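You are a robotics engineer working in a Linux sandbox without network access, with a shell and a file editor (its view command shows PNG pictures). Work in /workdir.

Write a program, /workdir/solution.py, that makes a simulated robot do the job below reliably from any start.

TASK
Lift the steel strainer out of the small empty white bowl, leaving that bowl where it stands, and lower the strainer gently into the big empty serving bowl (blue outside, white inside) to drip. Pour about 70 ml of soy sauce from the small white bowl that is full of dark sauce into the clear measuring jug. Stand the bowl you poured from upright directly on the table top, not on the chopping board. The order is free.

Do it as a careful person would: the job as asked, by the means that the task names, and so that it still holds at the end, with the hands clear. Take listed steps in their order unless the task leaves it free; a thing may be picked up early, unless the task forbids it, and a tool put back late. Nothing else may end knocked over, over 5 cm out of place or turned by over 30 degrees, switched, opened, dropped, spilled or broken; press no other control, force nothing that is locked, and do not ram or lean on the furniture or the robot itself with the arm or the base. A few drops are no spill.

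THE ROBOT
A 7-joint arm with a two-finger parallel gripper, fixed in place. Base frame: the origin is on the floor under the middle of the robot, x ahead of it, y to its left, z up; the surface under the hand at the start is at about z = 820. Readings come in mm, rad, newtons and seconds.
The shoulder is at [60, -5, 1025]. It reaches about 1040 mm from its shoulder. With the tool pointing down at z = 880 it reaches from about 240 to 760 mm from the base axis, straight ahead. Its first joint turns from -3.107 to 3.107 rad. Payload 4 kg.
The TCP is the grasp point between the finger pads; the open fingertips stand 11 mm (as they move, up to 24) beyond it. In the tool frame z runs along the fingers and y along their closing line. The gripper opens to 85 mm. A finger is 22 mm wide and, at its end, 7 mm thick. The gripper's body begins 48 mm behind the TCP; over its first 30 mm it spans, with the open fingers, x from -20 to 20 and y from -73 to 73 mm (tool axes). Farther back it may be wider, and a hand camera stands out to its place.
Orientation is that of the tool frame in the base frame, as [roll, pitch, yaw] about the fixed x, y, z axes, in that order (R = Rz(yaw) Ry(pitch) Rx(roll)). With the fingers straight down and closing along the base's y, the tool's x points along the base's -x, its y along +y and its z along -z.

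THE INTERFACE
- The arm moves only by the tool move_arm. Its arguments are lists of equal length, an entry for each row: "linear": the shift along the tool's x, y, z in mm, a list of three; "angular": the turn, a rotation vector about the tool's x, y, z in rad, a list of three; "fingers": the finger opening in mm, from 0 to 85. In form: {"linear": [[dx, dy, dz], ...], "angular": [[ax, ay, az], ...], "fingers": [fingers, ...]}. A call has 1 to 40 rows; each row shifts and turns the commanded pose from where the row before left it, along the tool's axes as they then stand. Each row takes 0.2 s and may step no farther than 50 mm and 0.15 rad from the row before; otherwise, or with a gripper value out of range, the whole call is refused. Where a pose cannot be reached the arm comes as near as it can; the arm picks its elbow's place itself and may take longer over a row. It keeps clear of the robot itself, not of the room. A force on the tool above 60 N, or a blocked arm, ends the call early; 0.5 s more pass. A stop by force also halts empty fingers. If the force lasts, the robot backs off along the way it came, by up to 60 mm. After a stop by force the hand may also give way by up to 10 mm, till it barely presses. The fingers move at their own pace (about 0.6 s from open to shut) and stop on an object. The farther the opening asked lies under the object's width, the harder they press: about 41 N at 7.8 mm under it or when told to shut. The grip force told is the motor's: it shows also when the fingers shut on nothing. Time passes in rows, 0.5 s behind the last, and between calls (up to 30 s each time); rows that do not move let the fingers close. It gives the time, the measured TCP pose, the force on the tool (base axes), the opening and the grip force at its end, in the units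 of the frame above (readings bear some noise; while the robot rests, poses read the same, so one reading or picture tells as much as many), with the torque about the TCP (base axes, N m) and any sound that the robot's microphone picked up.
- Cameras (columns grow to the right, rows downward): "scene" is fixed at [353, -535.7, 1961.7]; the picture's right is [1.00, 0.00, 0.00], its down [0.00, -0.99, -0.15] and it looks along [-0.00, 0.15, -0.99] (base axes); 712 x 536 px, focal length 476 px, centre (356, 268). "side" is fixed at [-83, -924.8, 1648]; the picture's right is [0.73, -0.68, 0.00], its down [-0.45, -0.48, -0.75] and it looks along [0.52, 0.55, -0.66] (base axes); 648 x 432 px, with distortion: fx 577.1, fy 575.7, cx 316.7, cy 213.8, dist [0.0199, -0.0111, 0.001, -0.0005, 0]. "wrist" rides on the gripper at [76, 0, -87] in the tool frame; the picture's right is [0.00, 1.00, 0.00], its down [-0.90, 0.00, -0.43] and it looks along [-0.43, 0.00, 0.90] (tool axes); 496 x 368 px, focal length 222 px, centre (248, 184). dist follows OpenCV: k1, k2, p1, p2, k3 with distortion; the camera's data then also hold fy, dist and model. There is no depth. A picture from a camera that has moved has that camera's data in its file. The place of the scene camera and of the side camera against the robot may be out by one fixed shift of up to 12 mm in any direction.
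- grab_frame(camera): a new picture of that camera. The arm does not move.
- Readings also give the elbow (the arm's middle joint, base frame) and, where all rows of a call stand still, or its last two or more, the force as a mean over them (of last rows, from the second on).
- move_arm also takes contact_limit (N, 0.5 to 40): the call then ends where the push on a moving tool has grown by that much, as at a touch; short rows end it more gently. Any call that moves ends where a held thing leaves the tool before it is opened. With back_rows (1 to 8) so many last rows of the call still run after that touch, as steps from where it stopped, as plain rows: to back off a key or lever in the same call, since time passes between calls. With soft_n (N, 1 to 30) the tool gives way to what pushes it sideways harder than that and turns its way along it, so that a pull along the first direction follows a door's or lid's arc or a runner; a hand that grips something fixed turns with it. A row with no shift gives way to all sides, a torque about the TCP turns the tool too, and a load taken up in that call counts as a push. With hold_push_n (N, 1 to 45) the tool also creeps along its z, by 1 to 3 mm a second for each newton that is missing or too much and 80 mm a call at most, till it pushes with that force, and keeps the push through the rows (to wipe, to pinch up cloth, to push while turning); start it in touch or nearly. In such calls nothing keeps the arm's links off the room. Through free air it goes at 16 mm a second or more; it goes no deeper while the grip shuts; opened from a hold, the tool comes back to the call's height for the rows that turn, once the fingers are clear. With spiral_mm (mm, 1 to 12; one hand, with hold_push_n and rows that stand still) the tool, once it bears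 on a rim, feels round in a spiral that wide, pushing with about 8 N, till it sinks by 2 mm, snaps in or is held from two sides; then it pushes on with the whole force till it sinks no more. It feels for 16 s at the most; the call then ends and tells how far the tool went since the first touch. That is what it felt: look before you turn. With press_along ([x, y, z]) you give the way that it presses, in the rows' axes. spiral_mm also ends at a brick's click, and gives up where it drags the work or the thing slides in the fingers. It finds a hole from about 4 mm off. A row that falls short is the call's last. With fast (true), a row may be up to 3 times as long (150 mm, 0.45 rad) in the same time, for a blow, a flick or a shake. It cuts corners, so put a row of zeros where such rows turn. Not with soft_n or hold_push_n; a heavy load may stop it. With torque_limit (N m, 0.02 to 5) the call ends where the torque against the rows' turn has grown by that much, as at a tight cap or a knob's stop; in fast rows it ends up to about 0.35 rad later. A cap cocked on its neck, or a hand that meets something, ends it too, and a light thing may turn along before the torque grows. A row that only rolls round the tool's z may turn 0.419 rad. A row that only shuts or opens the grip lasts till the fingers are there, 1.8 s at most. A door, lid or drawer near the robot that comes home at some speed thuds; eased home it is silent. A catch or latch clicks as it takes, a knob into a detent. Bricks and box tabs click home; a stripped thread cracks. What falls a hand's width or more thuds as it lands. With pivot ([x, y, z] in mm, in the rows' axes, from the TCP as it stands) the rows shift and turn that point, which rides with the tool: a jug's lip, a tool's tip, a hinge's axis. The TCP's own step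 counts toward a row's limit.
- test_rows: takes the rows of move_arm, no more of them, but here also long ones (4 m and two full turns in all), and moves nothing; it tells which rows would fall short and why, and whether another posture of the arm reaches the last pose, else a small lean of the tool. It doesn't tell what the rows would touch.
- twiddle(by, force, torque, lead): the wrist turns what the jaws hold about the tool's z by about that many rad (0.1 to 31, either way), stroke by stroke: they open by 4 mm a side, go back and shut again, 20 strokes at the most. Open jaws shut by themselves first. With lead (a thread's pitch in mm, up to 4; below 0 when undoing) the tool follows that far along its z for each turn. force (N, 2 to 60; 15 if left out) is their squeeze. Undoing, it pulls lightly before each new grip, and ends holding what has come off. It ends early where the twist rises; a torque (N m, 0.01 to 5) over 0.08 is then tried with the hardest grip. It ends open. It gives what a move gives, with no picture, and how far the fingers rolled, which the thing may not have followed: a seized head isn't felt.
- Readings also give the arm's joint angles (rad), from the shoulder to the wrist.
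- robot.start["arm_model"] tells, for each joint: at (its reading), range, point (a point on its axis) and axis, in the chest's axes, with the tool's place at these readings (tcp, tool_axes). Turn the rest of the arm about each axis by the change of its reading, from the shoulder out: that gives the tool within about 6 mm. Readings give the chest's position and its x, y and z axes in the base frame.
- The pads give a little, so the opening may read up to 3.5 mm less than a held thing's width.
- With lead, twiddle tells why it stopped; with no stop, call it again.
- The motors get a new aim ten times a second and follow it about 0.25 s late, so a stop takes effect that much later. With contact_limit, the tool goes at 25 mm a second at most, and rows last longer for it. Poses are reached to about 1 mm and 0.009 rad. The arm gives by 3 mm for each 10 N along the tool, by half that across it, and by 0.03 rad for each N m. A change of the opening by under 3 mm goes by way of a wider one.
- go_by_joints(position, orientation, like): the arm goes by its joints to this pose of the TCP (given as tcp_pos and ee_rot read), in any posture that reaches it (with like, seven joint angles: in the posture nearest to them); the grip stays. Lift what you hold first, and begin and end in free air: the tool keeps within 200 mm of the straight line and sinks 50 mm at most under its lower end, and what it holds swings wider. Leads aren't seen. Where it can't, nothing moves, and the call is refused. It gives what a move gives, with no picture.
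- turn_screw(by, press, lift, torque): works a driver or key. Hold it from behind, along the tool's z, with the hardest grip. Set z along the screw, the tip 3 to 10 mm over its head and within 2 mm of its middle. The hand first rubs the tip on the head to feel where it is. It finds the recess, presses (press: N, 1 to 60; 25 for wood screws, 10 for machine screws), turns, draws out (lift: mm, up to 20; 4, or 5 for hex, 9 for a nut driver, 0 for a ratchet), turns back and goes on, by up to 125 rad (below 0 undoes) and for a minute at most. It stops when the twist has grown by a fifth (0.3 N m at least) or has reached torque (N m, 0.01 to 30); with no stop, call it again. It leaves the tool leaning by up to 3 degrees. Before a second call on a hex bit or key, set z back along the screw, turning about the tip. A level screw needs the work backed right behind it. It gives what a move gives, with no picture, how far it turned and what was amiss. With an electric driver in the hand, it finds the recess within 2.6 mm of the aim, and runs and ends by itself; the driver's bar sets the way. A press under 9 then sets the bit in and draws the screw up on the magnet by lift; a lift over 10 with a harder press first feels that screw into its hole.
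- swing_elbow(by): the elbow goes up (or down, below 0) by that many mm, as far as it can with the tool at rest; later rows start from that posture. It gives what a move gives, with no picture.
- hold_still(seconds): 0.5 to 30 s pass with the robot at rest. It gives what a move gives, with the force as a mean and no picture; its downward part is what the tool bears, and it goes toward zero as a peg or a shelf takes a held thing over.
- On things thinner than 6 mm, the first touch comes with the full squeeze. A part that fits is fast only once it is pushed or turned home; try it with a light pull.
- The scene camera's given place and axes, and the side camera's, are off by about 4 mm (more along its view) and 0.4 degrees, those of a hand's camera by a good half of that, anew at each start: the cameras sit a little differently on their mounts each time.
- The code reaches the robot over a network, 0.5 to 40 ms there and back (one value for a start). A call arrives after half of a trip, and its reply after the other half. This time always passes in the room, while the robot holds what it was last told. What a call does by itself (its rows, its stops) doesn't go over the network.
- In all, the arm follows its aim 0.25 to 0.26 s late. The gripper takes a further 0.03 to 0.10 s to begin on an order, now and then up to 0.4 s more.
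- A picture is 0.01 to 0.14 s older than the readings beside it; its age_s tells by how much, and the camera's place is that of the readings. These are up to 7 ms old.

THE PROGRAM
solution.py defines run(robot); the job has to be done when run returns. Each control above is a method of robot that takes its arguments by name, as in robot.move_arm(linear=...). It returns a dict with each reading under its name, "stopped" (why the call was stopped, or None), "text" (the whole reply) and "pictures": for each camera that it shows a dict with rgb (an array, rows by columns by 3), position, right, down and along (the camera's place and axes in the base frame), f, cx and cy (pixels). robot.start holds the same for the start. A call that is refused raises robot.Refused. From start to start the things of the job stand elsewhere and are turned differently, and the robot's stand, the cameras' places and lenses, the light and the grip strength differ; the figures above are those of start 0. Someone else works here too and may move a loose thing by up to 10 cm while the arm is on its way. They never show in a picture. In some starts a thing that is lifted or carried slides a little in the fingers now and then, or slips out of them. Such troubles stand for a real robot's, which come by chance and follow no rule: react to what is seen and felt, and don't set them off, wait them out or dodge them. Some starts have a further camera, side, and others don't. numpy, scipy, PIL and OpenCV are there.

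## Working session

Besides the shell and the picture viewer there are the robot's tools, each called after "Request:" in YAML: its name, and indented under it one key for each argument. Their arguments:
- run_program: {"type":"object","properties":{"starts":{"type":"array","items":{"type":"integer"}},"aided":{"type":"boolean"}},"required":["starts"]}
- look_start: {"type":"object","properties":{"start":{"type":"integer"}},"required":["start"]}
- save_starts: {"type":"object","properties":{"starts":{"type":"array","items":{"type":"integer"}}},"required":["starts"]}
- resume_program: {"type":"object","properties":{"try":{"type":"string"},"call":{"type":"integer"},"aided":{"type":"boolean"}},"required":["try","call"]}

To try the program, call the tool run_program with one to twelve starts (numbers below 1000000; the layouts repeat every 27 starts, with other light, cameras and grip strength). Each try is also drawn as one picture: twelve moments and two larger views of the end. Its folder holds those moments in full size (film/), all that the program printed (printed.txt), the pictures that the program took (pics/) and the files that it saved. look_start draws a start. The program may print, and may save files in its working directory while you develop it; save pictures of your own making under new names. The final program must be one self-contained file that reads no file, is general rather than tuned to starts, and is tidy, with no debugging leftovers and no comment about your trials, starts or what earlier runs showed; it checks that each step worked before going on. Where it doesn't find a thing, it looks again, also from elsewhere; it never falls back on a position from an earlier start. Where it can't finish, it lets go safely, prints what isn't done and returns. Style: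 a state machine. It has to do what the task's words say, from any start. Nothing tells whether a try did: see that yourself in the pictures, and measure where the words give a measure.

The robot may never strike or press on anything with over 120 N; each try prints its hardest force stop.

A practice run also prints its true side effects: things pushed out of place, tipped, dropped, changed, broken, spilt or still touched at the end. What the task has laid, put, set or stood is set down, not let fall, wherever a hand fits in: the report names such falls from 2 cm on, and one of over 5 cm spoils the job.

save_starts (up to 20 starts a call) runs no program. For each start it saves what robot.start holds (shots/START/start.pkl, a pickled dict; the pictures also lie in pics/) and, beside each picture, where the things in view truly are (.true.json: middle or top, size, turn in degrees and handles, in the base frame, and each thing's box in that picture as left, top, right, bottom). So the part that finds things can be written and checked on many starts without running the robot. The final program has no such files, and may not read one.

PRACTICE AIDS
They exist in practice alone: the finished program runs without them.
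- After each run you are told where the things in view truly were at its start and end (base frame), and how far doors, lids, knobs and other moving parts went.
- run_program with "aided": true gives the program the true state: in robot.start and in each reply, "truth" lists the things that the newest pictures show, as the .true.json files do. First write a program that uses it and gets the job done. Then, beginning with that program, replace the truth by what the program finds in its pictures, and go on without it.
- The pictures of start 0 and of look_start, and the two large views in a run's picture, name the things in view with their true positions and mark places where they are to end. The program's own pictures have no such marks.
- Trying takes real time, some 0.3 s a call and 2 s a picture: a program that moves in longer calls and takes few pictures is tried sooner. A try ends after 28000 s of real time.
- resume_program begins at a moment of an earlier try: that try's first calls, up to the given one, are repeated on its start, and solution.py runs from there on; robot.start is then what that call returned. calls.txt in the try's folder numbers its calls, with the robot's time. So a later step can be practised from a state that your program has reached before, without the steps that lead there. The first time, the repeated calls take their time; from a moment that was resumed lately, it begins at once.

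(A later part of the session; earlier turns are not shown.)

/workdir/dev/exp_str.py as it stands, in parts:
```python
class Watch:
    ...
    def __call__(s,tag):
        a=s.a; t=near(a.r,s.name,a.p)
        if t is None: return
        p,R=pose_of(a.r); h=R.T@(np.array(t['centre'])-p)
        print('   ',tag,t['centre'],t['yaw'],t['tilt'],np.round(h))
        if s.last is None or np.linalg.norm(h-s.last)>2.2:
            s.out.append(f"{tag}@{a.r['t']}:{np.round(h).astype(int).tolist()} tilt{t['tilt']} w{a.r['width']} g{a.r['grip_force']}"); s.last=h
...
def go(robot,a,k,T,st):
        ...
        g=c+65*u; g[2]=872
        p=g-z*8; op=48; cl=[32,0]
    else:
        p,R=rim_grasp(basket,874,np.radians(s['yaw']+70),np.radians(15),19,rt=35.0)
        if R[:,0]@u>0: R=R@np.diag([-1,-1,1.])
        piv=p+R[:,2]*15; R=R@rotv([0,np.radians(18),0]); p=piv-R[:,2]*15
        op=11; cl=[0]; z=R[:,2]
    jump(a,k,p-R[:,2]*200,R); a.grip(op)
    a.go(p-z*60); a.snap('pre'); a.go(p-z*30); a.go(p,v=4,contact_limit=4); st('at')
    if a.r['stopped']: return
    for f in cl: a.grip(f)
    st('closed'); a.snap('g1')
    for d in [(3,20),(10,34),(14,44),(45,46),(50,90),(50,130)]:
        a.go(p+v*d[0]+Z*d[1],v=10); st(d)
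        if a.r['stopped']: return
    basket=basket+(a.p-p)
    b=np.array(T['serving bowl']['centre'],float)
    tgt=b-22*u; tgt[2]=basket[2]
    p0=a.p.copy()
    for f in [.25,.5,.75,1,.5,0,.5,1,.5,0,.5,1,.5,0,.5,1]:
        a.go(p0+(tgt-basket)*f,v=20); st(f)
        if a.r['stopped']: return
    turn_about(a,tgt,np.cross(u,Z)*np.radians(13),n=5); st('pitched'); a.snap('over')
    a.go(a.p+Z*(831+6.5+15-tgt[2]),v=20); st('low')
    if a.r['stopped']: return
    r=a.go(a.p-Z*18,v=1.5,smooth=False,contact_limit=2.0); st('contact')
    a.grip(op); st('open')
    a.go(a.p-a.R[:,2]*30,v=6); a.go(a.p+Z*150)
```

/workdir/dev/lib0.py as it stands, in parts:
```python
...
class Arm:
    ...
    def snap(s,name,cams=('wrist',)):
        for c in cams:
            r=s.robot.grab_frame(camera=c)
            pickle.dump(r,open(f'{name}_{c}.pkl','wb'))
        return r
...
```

Request:
run_program:
  starts: [7,24,34,51,61,78]
  aided: true

```text
start 7: the program ran to its end; ended at 15 s after 6 calls; force stops 0; side effects: bowl empty is still touched; picture: runs/011_start7/film.png
truly, at the start (base frame, mm): steel strainer middle [637.0, 55.0, 851.0], turned -173.0 degrees; serving bowl middle [332.0, 247.0, 870.0], turned -175.0 degrees; small bowl middle [678.0, -99.0, 845.0], turned -14.0 degrees; measuring jug middle [327.0, -391.0, 892.0], turned -163.0 degrees; work table top [630.0, 50.0, 820.0], turned -90.0 degrees
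truly, at the end (base frame, mm): steel strainer middle [637.0, 55.0, 851.0], turned -173.0 degrees; serving bowl middle [332.0, 247.0, 870.0], turned -175.0 degrees; small bowl middle [678.0, -99.0, 845.0], turned -14.0 degrees; measuring jug middle [327.0, -391.0, 892.0], turned -163.0 degrees; work table top [630.0, 50.0, 820.0], turned -90.0 degrees; small bowl middle [686.0, 54.0, 845.0], turned 91.0 degrees; chopping board middle [678.0, -15.0, 822.0], turned 91.0 degrees; aluminium pot middle [708.0, 197.0, 876.0], turned 91.0 degrees; green bowl middle [955.0, -5.0, 841.0], turned -90.0 degrees; teaspoon middle [610.0, -295.0, 827.0], turned 10.0 degrees; mortar middle [955.0, 190.0, 865.0], turned -90.0 degrees; lid middle [975.0, -150.0, 887.0], turned -80.0 degrees; salt jar middle [975.0, -150.0, 855.0], turned -80.0 degrees; wooden spoon middle [660.0, 395.0, 828.0], turned -4.0 degrees; sauce bottle middle [810.0, -350.0, 911.0], turned -102.0 degrees; lid middle [965.0, -250.0, 887.0], turned -96.0 degrees
at@14.7:[-48, -17, 30] tilt0 w10.5 g0.0 LOST

start 24: the program ran to its end; ended at 15 s after 6 calls; force stops 0; side effects: bowl empty is still touched; picture: runs/011_start24/film.png
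truly, at the start (base frame, mm): steel strainer middle [595.0, -447.0, 851.0], turned 142.0 degrees; serving bowl middle [612.0, 0.0, 870.0], turned -49.0 degrees; small bowl middle [347.0, -452.0, 841.0], turned 18.0 degrees; measuring jug middle [149.0, -407.0, 892.0], turned 40.0 degrees; work table top [587.0, -445.0, 820.0], turned -135.0 degrees
truly, at the end (base frame, mm): steel strainer middle [595.0, -448.0, 851.0], turned 141.0 degrees; serving bowl middle [612.0, 0.0, 870.0], turned -49.0 degrees; small bowl middle [347.0, -452.0, 841.0], turned 18.0 degrees; measuring jug middle [149.0, -407.0, 892.0], turned 40.0 degrees; work table top [587.0, -445.0, 820.0], turned -135.0 degrees; small bowl middle [629.0, -483.0, 845.0], turned 45.0 degrees; chopping board middle [575.0, -525.0, 822.0], turned 47.0 degrees; aluminium pot middle [747.0, -397.0, 876.0], turned 47.0 degrees; green bowl middle [778.0, -714.0, 841.0], turned -135.0 degrees; teaspoon middle [329.0, -675.0, 827.0], turned -35.0 degrees; mortar middle [916.0, -576.0, 865.0], turned -135.0 degrees; lid middle [690.0, -831.0, 887.0], turned -125.0 degrees; salt jar middle [690.0, -831.0, 855.0], turned -125.0 degrees; wooden spoon middle [852.0, -223.0, 828.0], turned -49.0 degrees; sauce bottle middle [432.0, -856.0, 911.0], turned -147.0 degrees; lid middle [612.0, -894.0, 887.0], turned -141.0 degrees
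at@14.6:[-47, -16, 30] tilt1 w11.4 g0.1 LOST

start 34: the program ran to its end; ended at 15 s after 6 calls; force stops 0; side effects: bowl empty is still touched; picture: runs/011_start34/film.png
truly, at the start (base frame, mm): steel strainer middle [637.0, 55.0, 851.0], turned -173.0 degrees; serving bowl middle [332.0, 247.0, 870.0], turned -175.0 degrees; small bowl middle [678.0, -99.0, 845.0], turned -14.0 degrees; measuring jug middle [327.0, -391.0, 892.0], turned -163.0 degrees; work table top [630.0, 50.0, 820.0], turned -90.0 degrees
truly, at the end (base frame, mm): steel strainer middle [637.0, 54.0, 851.0], turned -173.0 degrees; serving bowl middle [332.0, 247.0, 870.0], turned -175.0 degrees; small bowl middle [678.0, -99.0, 845.0], turned -14.0 degrees; measuring jug middle [327.0, -391.0, 892.0], turned -163.0 degrees; work table top [630.0, 50.0, 820.0], turned -90.0 degrees; small bowl middle [686.0, 54.0, 845.0], turned 92.0 degrees; chopping board middle [678.0, -15.0, 822.0], turned 91.0 degrees; aluminium pot middle [708.0, 197.0, 876.0], turned 91.0 degrees; green bowl middle [955.0, -5.0, 841.0], turned -90.0 degrees; teaspoon middle [610.0, -295.0, 827.0], turned 10.0 degrees; mortar middle [955.0, 190.0, 865.0], turned -90.0 degrees; lid middle [975.0, -150.0, 887.0], turned -80.0 degrees; salt jar middle [975.0, -150.0, 855.0], turned -80.0 degrees; wooden spoon middle [660.0, 395.0, 828.0], turned -4.0 degrees; sauce bottle middle [810.0, -350.0, 911.0], turned -102.0 degrees; lid middle [965.0, -250.0, 887.0], turned -96.0 degrees
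at@15.4:[-49, -16, 30] tilt0 w10.2 g0.2 LOST

start 51: the program ran to its end; ended at 15 s after 6 calls; force stops 0; side effects: bowl empty is still touched; picture: runs/011_start51/film.png
truly, at the start (base frame, mm): steel strainer middle [595.0, -447.0, 851.0], turned 142.0 degrees; serving bowl middle [612.0, 0.0, 870.0], turned -49.0 degrees; small bowl middle [347.0, -452.0, 841.0], turned 18.0 degrees; measuring jug middle [149.0, -407.0, 892.0], turned 40.0 degrees; work table top [587.0, -445.0, 820.0], turned -135.0 degrees
truly, at the end (base frame, mm): steel strainer middle [596.0, -447.0, 851.0], turned 140.0 degrees; serving bowl middle [612.0, 0.0, 870.0], turned -49.0 degrees; small bowl middle [347.0, -452.0, 841.0], turned 18.0 degrees; measuring jug middle [149.0, -407.0, 892.0], turned 40.0 degrees; work table top [587.0, -445.0, 820.0], turned -135.0 degrees; small bowl middle [630.0, -483.0, 845.0], turned 45.0 degrees; chopping board middle [575.0, -525.0, 822.0], turned 47.0 degrees; aluminium pot middle [747.0, -397.0, 876.0], turned 47.0 degrees; green bowl middle [778.0, -714.0, 841.0], turned -135.0 degrees; teaspoon middle [329.0, -675.0, 827.0], turned -35.0 degrees; mortar middle [916.0, -576.0, 865.0], turned -135.0 degrees; lid middle [690.0, -831.0, 887.0], turned -125.0 degrees; salt jar middle [690.0, -831.0, 855.0], turned -125.0 degrees; wooden spoon middle [852.0, -223.0, 828.0], turned -49.0 degrees; pestle middle [1022.0, -498.0, 839.0], turned -111.0 degrees
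at@14.9:[-48, -17, 31] tilt0 w10.0 g0.1 LOST

start 61: the program ran to its end; ended at 15 s after 6 calls; force stops 0; side effects: bowl empty is still touched; picture: runs/011_start61/film.png
truly, at the start (base frame, mm): steel strainer middle [637.0, 55.0, 851.0], turned -173.0 degrees; serving bowl middle [332.0, 247.0, 870.0], turned -175.0 degrees; small bowl middle [678.0, -99.0, 845.0], turned -14.0 degrees; measuring jug middle [327.0, -391.0, 892.0], turned -163.0 degrees; work table top [630.0, 50.0, 820.0], turned -90.0 degrees; teaspoon middle [610.0, -295.0, 827.0], turned 10.0 degrees; side plate middle [595.0, -440.0, 830.0], turned -90.0 degrees
truly, at the end (base frame, mm): steel strainer middle [638.0, 55.0, 851.0], turned -174.0 degrees; serving bowl middle [332.0, 247.0, 870.0], turned -175.0 degrees; small bowl middle [678.0, -99.0, 845.0], turned -14.0 degrees; measuring jug middle [327.0, -391.0, 892.0], turned -163.0 degrees; work table top [630.0, 50.0, 820.0], turned -90.0 degrees; small bowl middle [687.0, 54.0, 845.0], turned 91.0 degrees; chopping board middle [678.0, -15.0, 822.0], turned 91.0 degrees; aluminium pot middle [708.0, 197.0, 876.0], turned 91.0 degrees; green bowl middle [955.0, -5.0, 841.0], turned -90.0 degrees; teaspoon middle [610.0, -295.0, 827.0], turned 10.0 degrees; mortar middle [955.0, 190.0, 865.0], turned -90.0 degrees; lid middle [975.0, -150.0, 887.0], turned -80.0 degrees; salt jar middle [975.0, -150.0, 855.0], turned -80.0 degrees; wooden spoon middle [660.0, 395.0, 828.0], turned -4.0 degrees; sauce bottle middle [810.0, -350.0, 911.0], turned -102.0 degrees; lid middle [810.0, -350.0, 998.0], turned -102.0 degrees
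at@14.5:[-47, -16, 30] tilt0 w11.4 g0.1 LOST

start 78: the program ran to its end; ended at 13 s after 6 calls; force stops 0; side effects: bowl empty is still touched; picture: runs/011_start78/film.png
truly, at the start (base frame, mm): steel strainer middle [595.0, -447.0, 851.0], turned 142.0 degrees; serving bowl middle [612.0, 0.0, 870.0], turned -49.0 degrees; small bowl middle [347.0, -452.0, 841.0], turned 18.0 degrees; measuring jug middle [149.0, -407.0, 892.0], turned 40.0 degrees; work table top [587.0, -445.0, 820.0], turned -135.0 degrees
truly, at the end (base frame, mm): steel strainer middle [592.0, -448.0, 851.0], turned 145.0 degrees; serving bowl middle [612.0, 0.0, 870.0], turned -49.0 degrees; small bowl middle [347.0, -452.0, 841.0], turned 18.0 degrees; measuring jug middle [149.0, -407.0, 892.0], turned 40.0 degrees; work table top [587.0, -445.0, 820.0], turned -135.0 degrees; small bowl middle [629.0, -481.0, 845.0], turned 50.0 degrees; chopping board middle [575.0, -525.0, 822.0], turned 47.0 degrees; aluminium pot middle [747.0, -397.0, 876.0], turned 47.0 degrees; green bowl middle [778.0, -714.0, 841.0], turned -135.0 degrees; teaspoon middle [329.0, -675.0, 827.0], turned -35.0 degrees; mortar middle [916.0, -576.0, 865.0], turned -135.0 degrees; lid middle [690.0, -831.0, 887.0], turned -125.0 degrees; salt jar middle [690.0, -831.0, 855.0], turned -125.0 degrees; wooden spoon middle [852.0, -223.0, 828.0], turned -49.0 degrees; sauce bottle middle [432.0, -856.0, 911.0], turned -147.0 degrees; lid middle [612.0, -894.0, 887.0], turned -141.0 degrees
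at@12.5:[-49, -14, 29] tilt0 w10.6 g0.1 LOST
```

```bash
cd /workdir; python3 - <<'E'
s=open('dev/exp_str.py').read()
s=s.replace("""    for f in [.25,.5,.75,1,.5,0,.5,1,.5,0,.5,1,.5,0,.5,1]:
        a.go(p0+(tgt-basket)*f,v=20); st(f)
""","""    for f in list(np.linspace(0,1,13)[1:])+list(np.linspace(1,0,7)[1:])+[.5,1,.5,0,.5,1]:
        a.go(p0+(tgt-basket)*f,v=20); st(round(f,2))
""")
s=s.replace("""        if s.last is None or np.linalg.norm(h-s.last)>2.2:""","""        if tag in('at','open','contact'): return
        if s.last is None or np.linalg.norm(h-s.last)>2.6:""")
s=s.replace("[(3,20),(10,34),(14,44),(45,46),(50,90),(50,130)]","[(1,10),(3,20),(10,34),(14,44),(30,45),(45,46),(50,70),(50,90),(50,110),(50,130)]")
s=s.replace("a.snap('pre'); ","").replace("a.snap('g1')","pass").replace("; a.snap('over')","")
open('dev/exp_str.py','w').write(s)
E
(cat dev/lib0.py; echo "MODE='handle'"; cat dev/exp_str.py) > solution.py
```

```text
(no output)
```

Request:
run_program:
  starts: [7,24,34,51,61,78,10,11,13,14,15,16]
  aided: true

```text
start 7: the program ran to its end; ended at 87 s after 47 calls; force stops 0; side effects: none; picture: runs/012_start7/film.png
truly, at the start (base frame, mm): steel strainer middle [637.0, 55.0, 851.0], turned -173.0 degrees; serving bowl middle [332.0, 247.0, 870.0], turned -175.0 degrees; small bowl middle [678.0, -99.0, 845.0], turned -14.0 degrees; measuring jug middle [327.0, -391.0, 892.0], turned -163.0 degrees; work table top [630.0, 50.0, 820.0], turned -90.0 degrees
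truly, at the end (base frame, mm): steel strainer middle [312.0, 248.0, 863.0], turned -151.0 degrees; serving bowl middle [332.0, 247.0, 870.0], turned -175.0 degrees; small bowl middle [678.0, -99.0, 845.0], turned -14.0 degrees; measuring jug middle [327.0, -391.0, 892.0], turned -163.0 degrees; work table top [630.0, 50.0, 820.0], turned -90.0 degrees
closed@16.5:[58, 0, 43] tilt0 w29.3 g41.5 | (45, 46)@22.6:[56, 0, 46] tilt5 w28.8 g41.7 | 0.5@71.6:[55, -3, 47] tilt16 w28.1 g41.7

start 24: the program ran to its end; ended at 94 s after 47 calls; force stops 0; side effects: none; picture: runs/012_start24/film.png
truly, at the start (base frame, mm): steel strainer middle [595.0, -447.0, 851.0], turned 142.0 degrees; serving bowl middle [612.0, 0.0, 870.0], turned -49.0 degrees; small bowl middle [347.0, -452.0, 841.0], turned 18.0 degrees; measuring jug middle [149.0, -407.0, 892.0], turned 40.0 degrees; work table top [587.0, -445.0, 820.0], turned -135.0 degrees
truly, at the end (base frame, mm): steel strainer middle [584.0, 6.0, 881.0], turned 142.0 degrees; serving bowl middle [615.0, -1.0, 870.0], turned -49.0 degrees; small bowl middle [347.0, -452.0, 841.0], turned 18.0 degrees; measuring jug middle [149.0, -407.0, 892.0], turned 40.0 degrees; work table top [587.0, -445.0, 820.0], turned -135.0 degrees; left table drawer middle [662.0, -75.0, 721.0], slid to 0.0 (shut 0.0, open 320.0)
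truly, parts that move: right table drawer slides from 0 (shut) to 320 (open) mm: 0 at the start, 0 to 0 on the way, 0 at the end; left table drawer slides from 0 (shut) to 320 (open) mm: 0 at the start, 0 to 0 on the way, 0 at the end
closed@17.4:[59, 0, 44] tilt0 w29.4 g42.2 | 0.42@35.7:[57, -1, 47] tilt3 w29.4 g41.4 | 0.5@61.3:[54, 0, 50] tilt8 w28.7 g42.3 | 0.5@70.4:[53, 2, 52] tilt15 w28.4 g41.6 | 1@84.1:[59, 16, 49] tilt88 w2.3 g35.5 | low@88.0:[62, 17, 41] tilt88 w2.3 g36.0

start 34: the program ran to its end; ended at 88 s after 47 calls; force stops 0; side effects: none; picture: runs/012_start34/film.png
truly, at the start (base frame, mm): steel strainer middle [637.0, 55.0, 851.0], turned -173.0 degrees; serving bowl middle [332.0, 247.0, 870.0], turned -175.0 degrees; small bowl middle [678.0, -99.0, 845.0], turned -14.0 degrees; measuring jug middle [327.0, -391.0, 892.0], turned -163.0 degrees; work table top [630.0, 50.0, 820.0], turned -90.0 degrees
truly, at the end (base frame, mm): steel strainer middle [312.0, 245.0, 863.0], turned -173.0 degrees; serving bowl middle [332.0, 247.0, 870.0], turned -175.0 degrees; small bowl middle [678.0, -99.0, 845.0], turned -14.0 degrees; measuring jug middle [327.0, -391.0, 892.0], turned -163.0 degrees; work table top [630.0, 50.0, 820.0], turned -90.0 degrees
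truly, parts that move: right table drawer slides from 0 (shut) to 320 (open) mm: 0 at the start, 0 to 0 on the way, 0 at the end
closed@17.8:[59, 0, 44] tilt0 w29.2 g24.1

start 51: the program ran to its end; ended at 94 s after 47 calls; force stops 0; side effects: none; picture: runs/012_start51/film.png
truly, at the start (base frame, mm): steel strainer middle [595.0, -447.0, 851.0], turned 142.0 degrees; serving bowl middle [612.0, 0.0, 870.0], turned -49.0 degrees; small bowl middle [347.0, -452.0, 841.0], turned 18.0 degrees; measuring jug middle [149.0, -407.0, 892.0], turned 40.0 degrees; work table top [587.0, -445.0, 820.0], turned -135.0 degrees
truly, at the end (base frame, mm): steel strainer middle [599.0, 11.0, 861.0], turned 142.0 degrees; serving bowl middle [612.0, 0.0, 870.0], turned -49.0 degrees; small bowl middle [347.0, -452.0, 841.0], turned 18.0 degrees; measuring jug middle [149.0, -407.0, 892.0], turned 40.0 degrees; work table top [587.0, -445.0, 820.0], turned -135.0 degrees
truly, parts that move: left table drawer slides from 0 (shut) to 320 (open) mm: 0 at the start, 0 to 0 on the way, 0 at the end
closed@16.6:[59, 0, 43] tilt0 w29.2 g22.6

start 61: the program ran to its end; ended at 87 s after 47 calls; force stops 0; side effects: none; picture: runs/012_start61/film.png
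truly, at the start (base frame, mm): steel strainer middle [637.0, 55.0, 851.0], turned -173.0 degrees; serving bowl middle [332.0, 247.0, 870.0], turned -175.0 degrees; small bowl middle [678.0, -99.0, 845.0], turned -14.0 degrees; measuring jug middle [327.0, -391.0, 892.0], turned -163.0 degrees; work table top [630.0, 50.0, 820.0], turned -90.0 degrees; teaspoon middle [610.0, -295.0, 827.0], turned 10.0 degrees; side plate middle [595.0, -440.0, 830.0], turned -90.0 degrees
truly, at the end (base frame, mm): steel strainer middle [311.0, 245.0, 864.0], turned -173.0 degrees; serving bowl middle [332.0, 247.0, 870.0], turned -175.0 degrees; small bowl middle [678.0, -99.0, 845.0], turned -14.0 degrees; measuring jug middle [327.0, -391.0, 892.0], turned -163.0 degrees; work table top [630.0, 50.0, 820.0], turned -90.0 degrees
closed@16.8:[58, 0, 43] tilt0 w29.5 g20.7

start 78: the program ran to its end; ended at 94 s after 47 calls; force stops 0; side effects: none; picture: runs/012_start78/film.png
truly, at the start (base frame, mm): steel strainer middle [595.0, -447.0, 851.0], turned 142.0 degrees; serving bowl middle [612.0, 0.0, 870.0], turned -49.0 degrees; small bowl middle [347.0, -452.0, 841.0], turned 18.0 degrees; measuring jug middle [149.0, -407.0, 892.0], turned 40.0 degrees; work table top [587.0, -445.0, 820.0], turned -135.0 degrees
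truly, at the end (base frame, mm): steel strainer middle [599.0, 13.0, 863.0], turned 143.0 degrees; serving bowl middle [612.0, 0.0, 870.0], turned -49.0 degrees; small bowl middle [347.0, -452.0, 841.0], turned 18.0 degrees; measuring jug middle [149.0, -407.0, 892.0], turned 40.0 degrees; work table top [587.0, -445.0, 820.0], turned -135.0 degrees
truly, parts that move: right table drawer slides from 0 (shut) to 320 (open) mm: 0 at the start, 0 to 0 on the way, 0 at the end
closed@14.9:[59, -1, 43] tilt0 w29.3 g20.2

start 10: the program ran to its end; ended at 96 s after 47 calls; force stops 0; side effects: none; picture: runs/012_start10/film.png
truly, at the start (base frame, mm): steel strainer middle [595.0, -447.0, 851.0], turned 142.0 degrees; serving bowl middle [571.0, -40.0, 870.0], turned 46.0 degrees; small bowl middle [501.0, -588.0, 845.0], turned 130.0 degrees; measuring jug middle [81.0, -488.0, 892.0], turned -99.0 degrees; work table top [587.0, -445.0, 820.0], turned -135.0 degrees
truly, at the end (base frame, mm): steel strainer middle [553.0, -26.0, 865.0], turned 143.0 degrees; serving bowl middle [571.0, -40.0, 870.0], turned 46.0 degrees; small bowl middle [501.0, -588.0, 845.0], turned 130.0 degrees; measuring jug middle [81.0, -488.0, 892.0], turned -99.0 degrees; work table top [587.0, -445.0, 820.0], turned -135.0 degrees; left table drawer middle [662.0, -75.0, 721.0], slid to 0.0 (shut 0.0, open 320.0)
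truly, parts that move: right table drawer slides from 0 (shut) to 320 (open) mm: 0 at the start, 0 to 0 on the way, 0 at the end; left table drawer slides from 0 (shut) to 320 (open) mm: 0 at the start, 0 to 0 on the way, 0 at the end
closed@18.0:[58, -1, 43] tilt0 w29.3 g42.7

start 11: the program ran to its end; ended at 78 s after 47 calls; force stops 0; side effects: none; picture: runs/012_start11/film.png
truly, at the start (base frame, mm): steel strainer middle [525.0, -376.0, 851.0], turned 142.0 degrees; serving bowl middle [401.0, -139.0, 870.0], turned -44.0 degrees; small bowl middle [412.0, -513.0, 845.0], turned -109.0 degrees; measuring jug middle [207.0, -359.0, 892.0], turned -101.0 degrees; work table top [516.0, -375.0, 820.0], turned -135.0 degrees
truly, at the end (base frame, mm): steel strainer middle [384.0, -127.0, 865.0], turned 142.0 degrees; serving bowl middle [401.0, -139.0, 870.0], turned -44.0 degrees; small bowl middle [412.0, -513.0, 845.0], turned -109.0 degrees; measuring jug middle [207.0, -359.0, 892.0], turned -101.0 degrees; work table top [516.0, -375.0, 820.0], turned -135.0 degrees
truly, parts that move: right table drawer slides from 0 (shut) to 320 (open) mm: 0 at the start, 0 to 0 on the way, 0 at the end; left table drawer slides from 0 (shut) to 320 (open) mm: 0 at the start, 0 to 0 on the way, 0 at the end
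closed@14.3:[59, 0, 43] tilt0 w29.4 g23.1

start 13: the program ran to its end; ended at 81 s after 47 calls; force stops 0; side effects: none; picture: runs/012_start13/film.png
truly, at the start (base frame, mm): steel strainer middle [631.0, -411.0, 851.0], turned 142.0 degrees; serving bowl middle [608.0, -85.0, 870.0], turned -135.0 degrees; small bowl middle [540.0, -569.0, 845.0], turned 46.0 degrees; measuring jug middle [188.0, -446.0, 892.0], turned -78.0 degrees; work table top [622.0, -410.0, 820.0], turned -135.0 degrees
truly, at the end (base frame, mm): steel strainer middle [591.0, -74.0, 863.0], turned 141.0 degrees; serving bowl middle [608.0, -85.0, 870.0], turned -135.0 degrees; small bowl middle [540.0, -569.0, 845.0], turned 45.0 degrees; measuring jug middle [188.0, -446.0, 892.0], turned -78.0 degrees; work table top [622.0, -410.0, 820.0], turned -135.0 degrees
closed@14.7:[59, 0, 44] tilt0 w29.3 g30.7

start 14: the program ran to its end; ended at 96 s after 47 calls; force stops 0; side effects: none; picture: runs/012_start14/film.png
truly, at the start (base frame, mm): steel strainer middle [560.0, -411.0, 851.0], turned 142.0 degrees; serving bowl middle [542.0, 21.0, 870.0], turned 141.0 degrees; small bowl middle [492.0, -575.0, 845.0], turned -87.0 degrees; measuring jug middle [323.0, -443.0, 892.0], turned 26.0 degrees; work table top [552.0, -410.0, 820.0], turned -135.0 degrees
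truly, at the end (base frame, mm): steel strainer middle [528.0, 32.0, 861.0], turned 142.0 degrees; serving bowl middle [542.0, 21.0, 870.0], turned 141.0 degrees; small bowl middle [492.0, -575.0, 845.0], turned -87.0 degrees; measuring jug middle [323.0, -443.0, 892.0], turned 26.0 degrees; work table top [552.0, -410.0, 820.0], turned -135.0 degrees
truly, parts that move: left table drawer slides from 0 (shut) to 320 (open) mm: 0 at the start, 0 to 0 on the way, 0 at the end
closed@17.3:[60, 0, 43] tilt0 w29.4 g40.6 | 0.5@61.2:[57, 0, 47] tilt4 w29.4 g41.1

start 15: the program ran to its end; ended at 88 s after 47 calls; force stops 0; side effects: none; picture: runs/012_start15/film.png
truly, at the start (base frame, mm): steel strainer middle [595.0, -376.0, 851.0], turned 142.0 degrees; serving bowl middle [530.0, -9.0, 870.0], turned 36.0 degrees; small bowl middle [543.0, -537.0, 845.0], turned 164.0 degrees; measuring jug middle [206.0, -388.0, 892.0], turned 126.0 degrees; work table top [587.0, -375.0, 820.0], turned -135.0 degrees
truly, at the end (base frame, mm): steel strainer middle [515.0, 2.0, 863.0], turned 142.0 degrees; serving bowl middle [530.0, -9.0, 870.0], turned 36.0 degrees; small bowl middle [543.0, -537.0, 845.0], turned 164.0 degrees; measuring jug middle [206.0, -388.0, 892.0], turned 126.0 degrees; work table top [587.0, -375.0, 820.0], turned -135.0 degrees
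closed@16.4:[59, 1, 42] tilt0 w29.1 g34.7

start 16: the program ran to its end; ended at 87 s after 47 calls; force stops 0; side effects: none; picture: runs/012_start16/film.png
truly, at the start (base frame, mm): steel strainer middle [737.0, 105.0, 851.0], turned -173.0 degrees; serving bowl middle [437.0, 288.0, 870.0], turned 75.0 degrees; small bowl middle [894.0, -187.0, 841.0], turned -162.0 degrees; measuring jug middle [428.0, -291.0, 892.0], turned -77.0 degrees; work table top [730.0, 100.0, 820.0], turned -90.0 degrees
truly, at the end (base frame, mm): steel strainer middle [417.0, 286.0, 864.0], turned -173.0 degrees; serving bowl middle [437.0, 288.0, 870.0], turned 75.0 degrees; small bowl middle [894.0, -187.0, 841.0], turned -162.0 degrees; measuring jug middle [428.0, -291.0, 892.0], turned -77.0 degrees; work table top [730.0, 100.0, 820.0], turned -90.0 degrees
truly, parts that move: right table drawer slides from 0 (shut) to 320 (open) mm: 0 at the start, 0 to 0 on the way, 0 at the end
closed@17.2:[59, 0, 43] tilt0 w29.2 g20.7
```

```bash
cd /workdir; ls; ls dev runs; cat dev/common.py; cat dev/base0.py dev/kin0.py
```

```text
dev
pics
runs
shots
solution.py
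start0
dev:
base0.py
common.py
exp_str.py
kin0.py
lib0.py
sc0.png
sc1.png
sc2.png
sc3.png
sc4.png
sd.png
t.png
t2.png
t3.png

runs:
003_start8
004_start24
005_start24
006_start24
007_start12
007_start19
007_start24
008_start24
008_start7
009_start1
009_start2
009_start24
009_start3
009_start5
009_start6
009_start7
009_start9
010_start24
010_start7
011_start24
011_start34
011_start51
011_start61
011_start7
011_start78
012_start10
012_start11
012_start13
012_start14
012_start15
012_start16
012_start24
012_start34
012_start51
012_start61
012_start7
012_start78
import pickle, json, numpy as np, cv2, glob, os
def load(s):
    return pickle.load(open(f'/workdir/shots/{s}/start.pkl','rb'))
def truth(s):
    out={}
    for f in glob.glob(f'/workdir/shots/{s}/pics/*.true.json'):
        for t in json.load(open(f))['things']:
            out.setdefault(t['name'],t)
    return out
def save(name,rgb):
    cv2.imwrite(name,cv2.cvtColor(np.ascontiguousarray(rgb),cv2.COLOR_RGB2BGR))
def tile(ims,cols):
    h=max(i.shape[0] for i in ims); w=max(i.shape[1] for i in ims)
    rows=(len(ims)+cols-1)//cols
    o=np.zeros((rows*h,cols*w,3),np.uint8)
    for k,i in enumerate(ims):
        if i.ndim==2: i=np.dstack([i]*3)
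        o[(k//cols)*h:(k//cols)*h+i.shape[0],(k%cols)*w:(k%cols)*w+i.shape[1]]=i
    return o
def label(im,t):
    im=np.ascontiguousarray(im).copy()
    cv2.putText(im,str(t),(4,16),cv2.FONT_HERSHEY_SIMPLEX,0.55,(255,255,0),2); return im
def pic(run,n,c='wrist'): return pickle.load(open(f'/workdir/runs/{run}/{n}_{c}.pkl','rb'))['pictures'][c]
def proj(c,P):
    d=np.asarray(P,float)-c['position']; z=d@c['along']
    x=d@c['right']/z; y=d@c['down']/z
    if 'dist' in c:
        k1,k2,p1,p2,k3=c['dist']; r2=x*x+y*y; g=1+r2*(k1+r2*(k2+r2*k3))
        x,y=x*g+2*p1*x*y+p2*(r2+2*x*x),y*g+p1*(r2+2*y*y)+2*p2*x*y
    return np.stack([c['cx']+c['f']*x,c['cy']+c.get('fy',c['f'])*y],-1)
def plane(c,o,u,v,ur,vr,res):
    U,V=np.meshgrid(np.arange(*ur,res),np.arange(*vr,res)[::-1])
    P=np.array(o,float)+U[...,None]*np.array(u,float)+V[...,None]*np.array(v,float)
    m=(proj(c,P)-0.5).astype(np.float32)
    return cv2.remap(c['rgb'],m[...,0],m[...,1],cv2.INTER_CUBIC)
def grid(im,ur,vr,res,step=10):
    im=im.copy(); o=im.copy()
    for u in np.arange(np.ceil(ur[0]/step)*step,ur[1],step):
        x=int(round((u-ur[0])/res)); cv2.line(o,(x,0),(x,im.shape[0]),(255,0,0),1); cv2.putText(im,str(int(u)),(x+1,10),0,0.35,(255,0,255),1); cv2.putText(o,str(int(u)),(x+1,10),0,0.35,(255,0,255),1)
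    for v in np.arange(np.ceil(vr[0]/step)*step,vr[1],step):
        y=im.shape[0]-1-int(round((v-vr[0])/res)); cv2.line(o,(0,y),(im.shape[1],y),(255,0,0),1); cv2.putText(im,str(int(v)),(1,y-1),0,0.35,(255,0,255),1); cv2.putText(o,str(int(v)),(1,y-1),0,0.35,(255,0,255),1)
    return cv2.addWeighted(im,0.7,o,0.3,0)
import numpy as np, cv2, pickle, time, builtins
LOG=open('log.txt','w') if __name__!='lib0' else None
def print(*a):
    builtins.print(*a,file=LOG,flush=True)
say=builtins.print
from scipy.spatial.transform import Rotation as Rot
def pose_of(r):
    return np.array(r['tcp_pos'],float), Rot.from_euler('xyz',r['ee_rot']).as_matrix()
def frame(z,y):
    z=np.array(z,float); z/=np.linalg.norm(z); y=np.array(y,float); y=y-z*(y@z); y/=np.linalg.norm(y)
    return np.column_stack([np.cross(y,z),y,z])
def down(yaw):
    # tool x along direction yaw
    x=np.array([np.cos(yaw),np.sin(yaw),0]); z=np.array([0,0,-1.])
    return np.column_stack([x,np.cross(z,x),z])
CAM=np.array([76.,0,-87]); 
class Arm:
    def __init__(s,robot):
        s.robot=robot; s.r=robot.start; s.p,s.R=pose_of(s.r); s.f=85.0; s.n=0; s.log=[]
        if s.r['width']<80: s.f=0.0
    def rows(s,poses,f=None,**kw):
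        if f is not None: s.f=f
        for k in range(0,len(poses),40):
            lin=[];ang=[]
            for p,R in poses[k:k+40]:
                lin.append((s.R.T@(p-s.p)).tolist()); ang.append(Rot.from_matrix(s.R.T@R).as_rotvec().tolist()); s.p,s.R=p,R
            s.r=s.robot.move_arm(linear=lin,angular=ang,fingers=[float(s.f)]*len(lin),**kw)
            p,R=pose_of(s.r)
            print('mv',s.r['t'],np.round(p,1),'err',np.round(p-s.p,1),np.round(Rot.from_matrix(R@s.R.T).as_rotvec(),3),'F',s.r['force'],s.r['moment'],'w',s.r['width'],s.r['grip_force'],s.r['stopped'],list(s.r.get('pictures',{})),s.r['joint angles'])
            if s.r['stopped']:
                print(s.r['text']); s.p,s.R=p,R; break
        return s.r
    def go(s,p,R=None,v=30.,w=0.1,f=None,smooth=True,**kw):
        p=np.array(p,float); R=s.R if R is None else R
        rv=Rot.from_matrix(s.R.T@R).as_rotvec()
        k=1.57 if smooth else 1
        n=int(max(1,np.ceil(k*np.linalg.norm(p-s.p)/v),np.ceil(k*np.linalg.norm(rv)/w)))
        u=np.arange(1,n+1)/n
        if smooth: u=(1-np.cos(np.pi*u))/2
        return s.rows([(s.p+(p-s.p)*t,s.R@Rot.from_rotvec(rv*t).as_matrix()) for t in u],f=f,**kw)
    def grip(s,f,n=1):
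        return s.rows([(s.p,s.R)]*n,f=f)
    def snap(s,name,cams=('wrist',)):
        for c in cams:
            r=s.robot.grab_frame(camera=c)
            pickle.dump(r,open(f'{name}_{c}.pkl','wb'))
        return r
    def look(s,target,dist,az,elev=90.,**kw):
        # camera looks at target; tool x (camera side) points toward azimuth az
        az=np.radians(az)
        R0=down(az); pitch=np.radians(90-elev)-0.444
        R=R0@Rot.from_rotvec([0,-pitch,0]).as_matrix()
        al=R@np.array([-0.43,0,0.903])
        return s.go(np.array(target)-al*dist-R@CAM,R,v=45,w=0.14,**kw)
def things(r):
    return {t['name']:t for t in r['truth']} if isinstance(r['truth'],list) else r['truth']
def rotv(v): return Rot.from_rotvec(v).as_matrix()
def logm(R): return Rot.from_matrix(R).as_rotvec()
class Kin:
    def __init__(s,start):
        m=start['arm_model']; C=np.array(start['chest axes'],float).T; o=np.array(start['chest position'],float)
        s.q0=np.array(m['at']); s.lim=np.array(m['range'])
        s.pt=np.array(m['point'])@C.T+o; s.ax=np.array(m['axis'])@C.T; s.ax/=np.linalg.norm(s.ax,axis=1)[:,None]
        s.p0=C@np.array(m['tcp'])+o; s.R0=Rot.from_matrix(C@np.array(m['tool_axes']).T).as_matrix()
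    def fk(s,q):
        Rs=Rot.from_rotvec(s.ax*(q-s.q0)[:,None]).as_matrix()
        R=np.eye(3);t=np.zeros(3);P=[];A=[]
        for i in range(7):
            P.append(R@s.pt[i]+t);A.append(R@s.ax[i])
            t=t+R@(s.pt[i]-Rs[i]@s.pt[i]);R=R@Rs[i]
        return R@s.p0+t,R@s.R0,np.array(P),np.array(A)
    def solve(s,q,p,R,bias=0.,it=30):
        q=np.array(q,float)
        for _ in range(it):
            pp,RR,P,A=s.fk(q)
            e=np.r_[(p-pp)/1000,logm(R@RR.T)*0.3]
            J=np.vstack([np.cross(A,pp-P).T/1000,A.T*0.3])
            if bias: J=np.vstack([J,np.eye(7)[2]*bias]); e=np.r_[e,-q[2]*bias]
            dq=J.T@np.linalg.solve(J@J.T+1e-5*np.eye(len(e)),e)
            m=np.abs(dq).max()
            q=q+dq*min(1,0.4/max(m,1e-9))
            if m<1e-4: break
        pp,RR,_,_=s.fk(q)
        return q,np.linalg.norm(p-pp)+300*np.linalg.norm(logm(R@RR.T))
    def natural(s,p,R):
        w=p-R[:,2]*310-s.pt[1]; az=np.arctan2(w[1],w[0])
        q=np.array([az,0.4,0,1.3,0,1.4,0]); 
        q[6]=(az*0+np.arctan2(R[1,0],R[0,0])-az+np.pi)%(2*np.pi)-np.pi
        q,e=s.solve(q,p,R,bias=0.3,it=60)
        q=(q+np.pi)%(2*np.pi)-np.pi
        return q,e,np.minimum(q-s.lim[:,0],s.lim[:,1]-q).min()
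def cam_pose(pos,head,dep,flip=False):
    # camera at pos, looking toward heading (deg), depression dep (deg); flip: camera above the fingers
    h=np.radians(head); d=np.radians(dep)+(0.444 if not flip else -0.444)
    z=np.array([np.cos(h)*np.cos(d),np.sin(h)*np.cos(d),-np.sin(d)])
    y=np.array([-np.sin(h),np.cos(h),0])*(1 if not flip else -1)
    R=frame(z,y)
    return np.array(pos,float)-R@CAM,R
def jump(a,k,p,R):
    q,e,m=k.natural(np.array(p,float),R)
    print('jump',np.round(p),np.round(q,2),round(e,2),round(m,2))
    a.r=a.robot.go_by_joints(position=list(map(float,p)),orientation=Rot.from_matrix(R).as_euler('xyz').tolist(),like=q.tolist())
    a.p,a.R=np.array(p,float),R
    print('  ->',a.r['t'],a.r['tcp_pos'],a.r['joint angles'],a.r['stopped'])
def shot(a,k,name,pos,head,dep,flip=False):
    p,R=cam_pose(pos,head,dep,flip)
    hi=np.array([p[0],p[1],max(p[2],1080)])
    if k.natural(hi,R)[1]>1: hi=p-R[:,2]*150; 
    jump(a,k,hi,R); a.go(p,R); a.snap(name); a.go(hi,R)
Z=np.array([0,0,1.])
def unit(a): return np.array([np.cos(a),np.sin(a),0.])
def rim_grasp(c,zrim,az,alpha,d,rt=44.,side=1):
    r=unit(az); z=-np.sin(alpha)*r-np.cos(alpha)*Z; n=np.cos(alpha)*r-np.sin(alpha)*Z
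    R=frame(z,n*side); T=np.array([c[0],c[1],zrim-d])+rt*r
    return T-24*z,R
def near(r,name,p):
    L=[t for t in r['truth'] if t['name']==name]
    return min(L,key=lambda t:np.linalg.norm(np.array(t['centre'])-p)) if L else None
def weigh(a,s=10):
    r=a.robot.hold_still(seconds=s); return r['mean force'][2]
def turn_about(a,piv,rv,shift=(0,0,0),n=10):
    p0,R0=a.p.copy(),a.R.copy(); u=(1-np.cos(np.pi*np.arange(1,n+1)/n))/2
    return a.rows([(piv+np.array(shift)*t+rotv(rv*t)@(p0-piv),rotv(rv*t)@R0) for t in u])
```

```bash
cd /workdir; cat dev/exp_str.py; ls shots/0 shots/0/pics; cat shots/0/pics/*scene.true.json | head -c 5000
```

```text
class Watch:
    def __init__(s,a,name): s.a=a; s.name=name; s.last=None; s.out=[]
    def __call__(s,tag):
        a=s.a; t=near(a.r,s.name,a.p)
        if t is None: return
        p,R=pose_of(a.r); h=R.T@(np.array(t['centre'])-p)
        print('   ',tag,t['centre'],t['yaw'],t['tilt'],np.round(h))
        if tag in('at','open','contact'): return
        if s.last is None or np.linalg.norm(h-s.last)>2.6:
            s.out.append(f"{tag}@{a.r['t']}:{np.round(h).astype(int).tolist()} tilt{t['tilt']} w{a.r['width']} g{a.r['grip_force']}"); s.last=h
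def run(robot):
    a=Arm(robot); k=Kin(robot.start); T=things(robot.start); st=Watch(a,'steel strainer')
    try: go(robot,a,k,T,st)
    finally: say(' | '.join(st.out), 'LOST' if a.r['stopped'] else '')
def go(robot,a,k,T,st):
    s=T['steel strainer']; c=np.array(s['centre'],float); u=unit(np.radians(s['yaw'])); v=np.cross(Z,u)
    basket=c-47.5*u; basket[2]=828
    if MODE=='handle':
        lean=np.radians(13)
        z=-np.cos(lean)*Z-np.sin(lean)*u
        R=frame(z,v)
        if R[:,0]@u>0: R=frame(z,-v)
        g=c+65*u; g[2]=872
        p=g-z*8; op=48; cl=[32,0]
    else:
        p,R=rim_grasp(basket,874,np.radians(s['yaw']+70),np.radians(15),19,rt=35.0)
        if R[:,0]@u>0: R=R@np.diag([-1,-1,1.])
        piv=p+R[:,2]*15; R=R@rotv([0,np.radians(18),0]); p=piv-R[:,2]*15
        op=11; cl=[0]; z=R[:,2]
    jump(a,k,p-R[:,2]*200,R); a.grip(op)
    a.go(p-z*60); a.go(p-z*30); a.go(p,v=4,contact_limit=4); st('at')
    if a.r['stopped']: return
    for f in cl: a.grip(f)
    st('closed'); pass
    for d in [(1,10),(3,20),(10,34),(14,44),(30,45),(45,46),(50,70),(50,90),(50,110),(50,130)]:
        a.go(p+v*d[0]+Z*d[1],v=10); st(d)
        if a.r['stopped']: return
    basket=basket+(a.p-p)
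    b=np.array(T['serving bowl']['centre'],float)
    tgt=b-22*u; tgt[2]=basket[2]
    p0=a.p.copy()
    for f in list(np.linspace(0,1,13)[1:])+list(np.linspace(1,0,7)[1:])+[.5,1,.5,0,.5,1]:
        a.go(p0+(tgt-basket)*f,v=20); st(round(f,2))
        if a.r['stopped']: return
    turn_about(a,tgt,np.cross(u,Z)*np.radians(13),n=5); st('pitched')
    a.go(a.p+Z*(831+6.5+15-tgt[2]),v=20); st('low')
    if a.r['stopped']: return
    r=a.go(a.p-Z*18,v=1.5,smooth=False,contact_limit=2.0); st('contact')
    a.grip(op); st('open')
    a.go(a.p-a.R[:,2]*30,v=6); a.go(a.p+Z*150)
shots/0:
pics
start.pkl

shots/0/pics:
000_scene.json
000_scene.png
000_scene.true.json
000_side.json
000_side.png
000_side.true.json
000_wrist.json
000_wrist.png
000_wrist.true.json
{"time_s": 0.0, "things": [{"name": "steel strainer", "centre": [595.0, -447.0, 851.0], "size": [203.0, 81.0, 46.0], "yaw": 142.0, "tilt": 0, "foot_top_z": [828.0, 874.0], "box": [429, 272, 502, 332]}, {"name": "serving bowl", "centre": [379.0, -223.0, 870.0], "size": [250.0, 246.0, 100.0], "yaw": -139.0, "tilt": 0, "foot_top_z": [820.0, 920.0], "box": [315, 148, 426, 255]}, {"name": "small bowl", "centre": [519.0, -758.0, 841.0], "size": [102.0, 102.0, 42.0], "yaw": 61.0, "tilt": 0, "foot_top_z": [820.0, 862.0], "box": [411, 419, 458, 468]}, {"name": "measuring jug", "centre": [208.0, -435.0, 892.0], "size": [173.0, 120.0, 145.0], "yaw": 89.0, "tilt": 0, "foot_top_z": [820.0, 965.0], "handles": [[209.0, -355.0, 900.0]], "box": [261, 253, 319, 334]}, {"name": "work table", "top": [587.0, -445.0, 820.0], "size": [1480.0, 780.0], "yaw": -135.0}]}
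```

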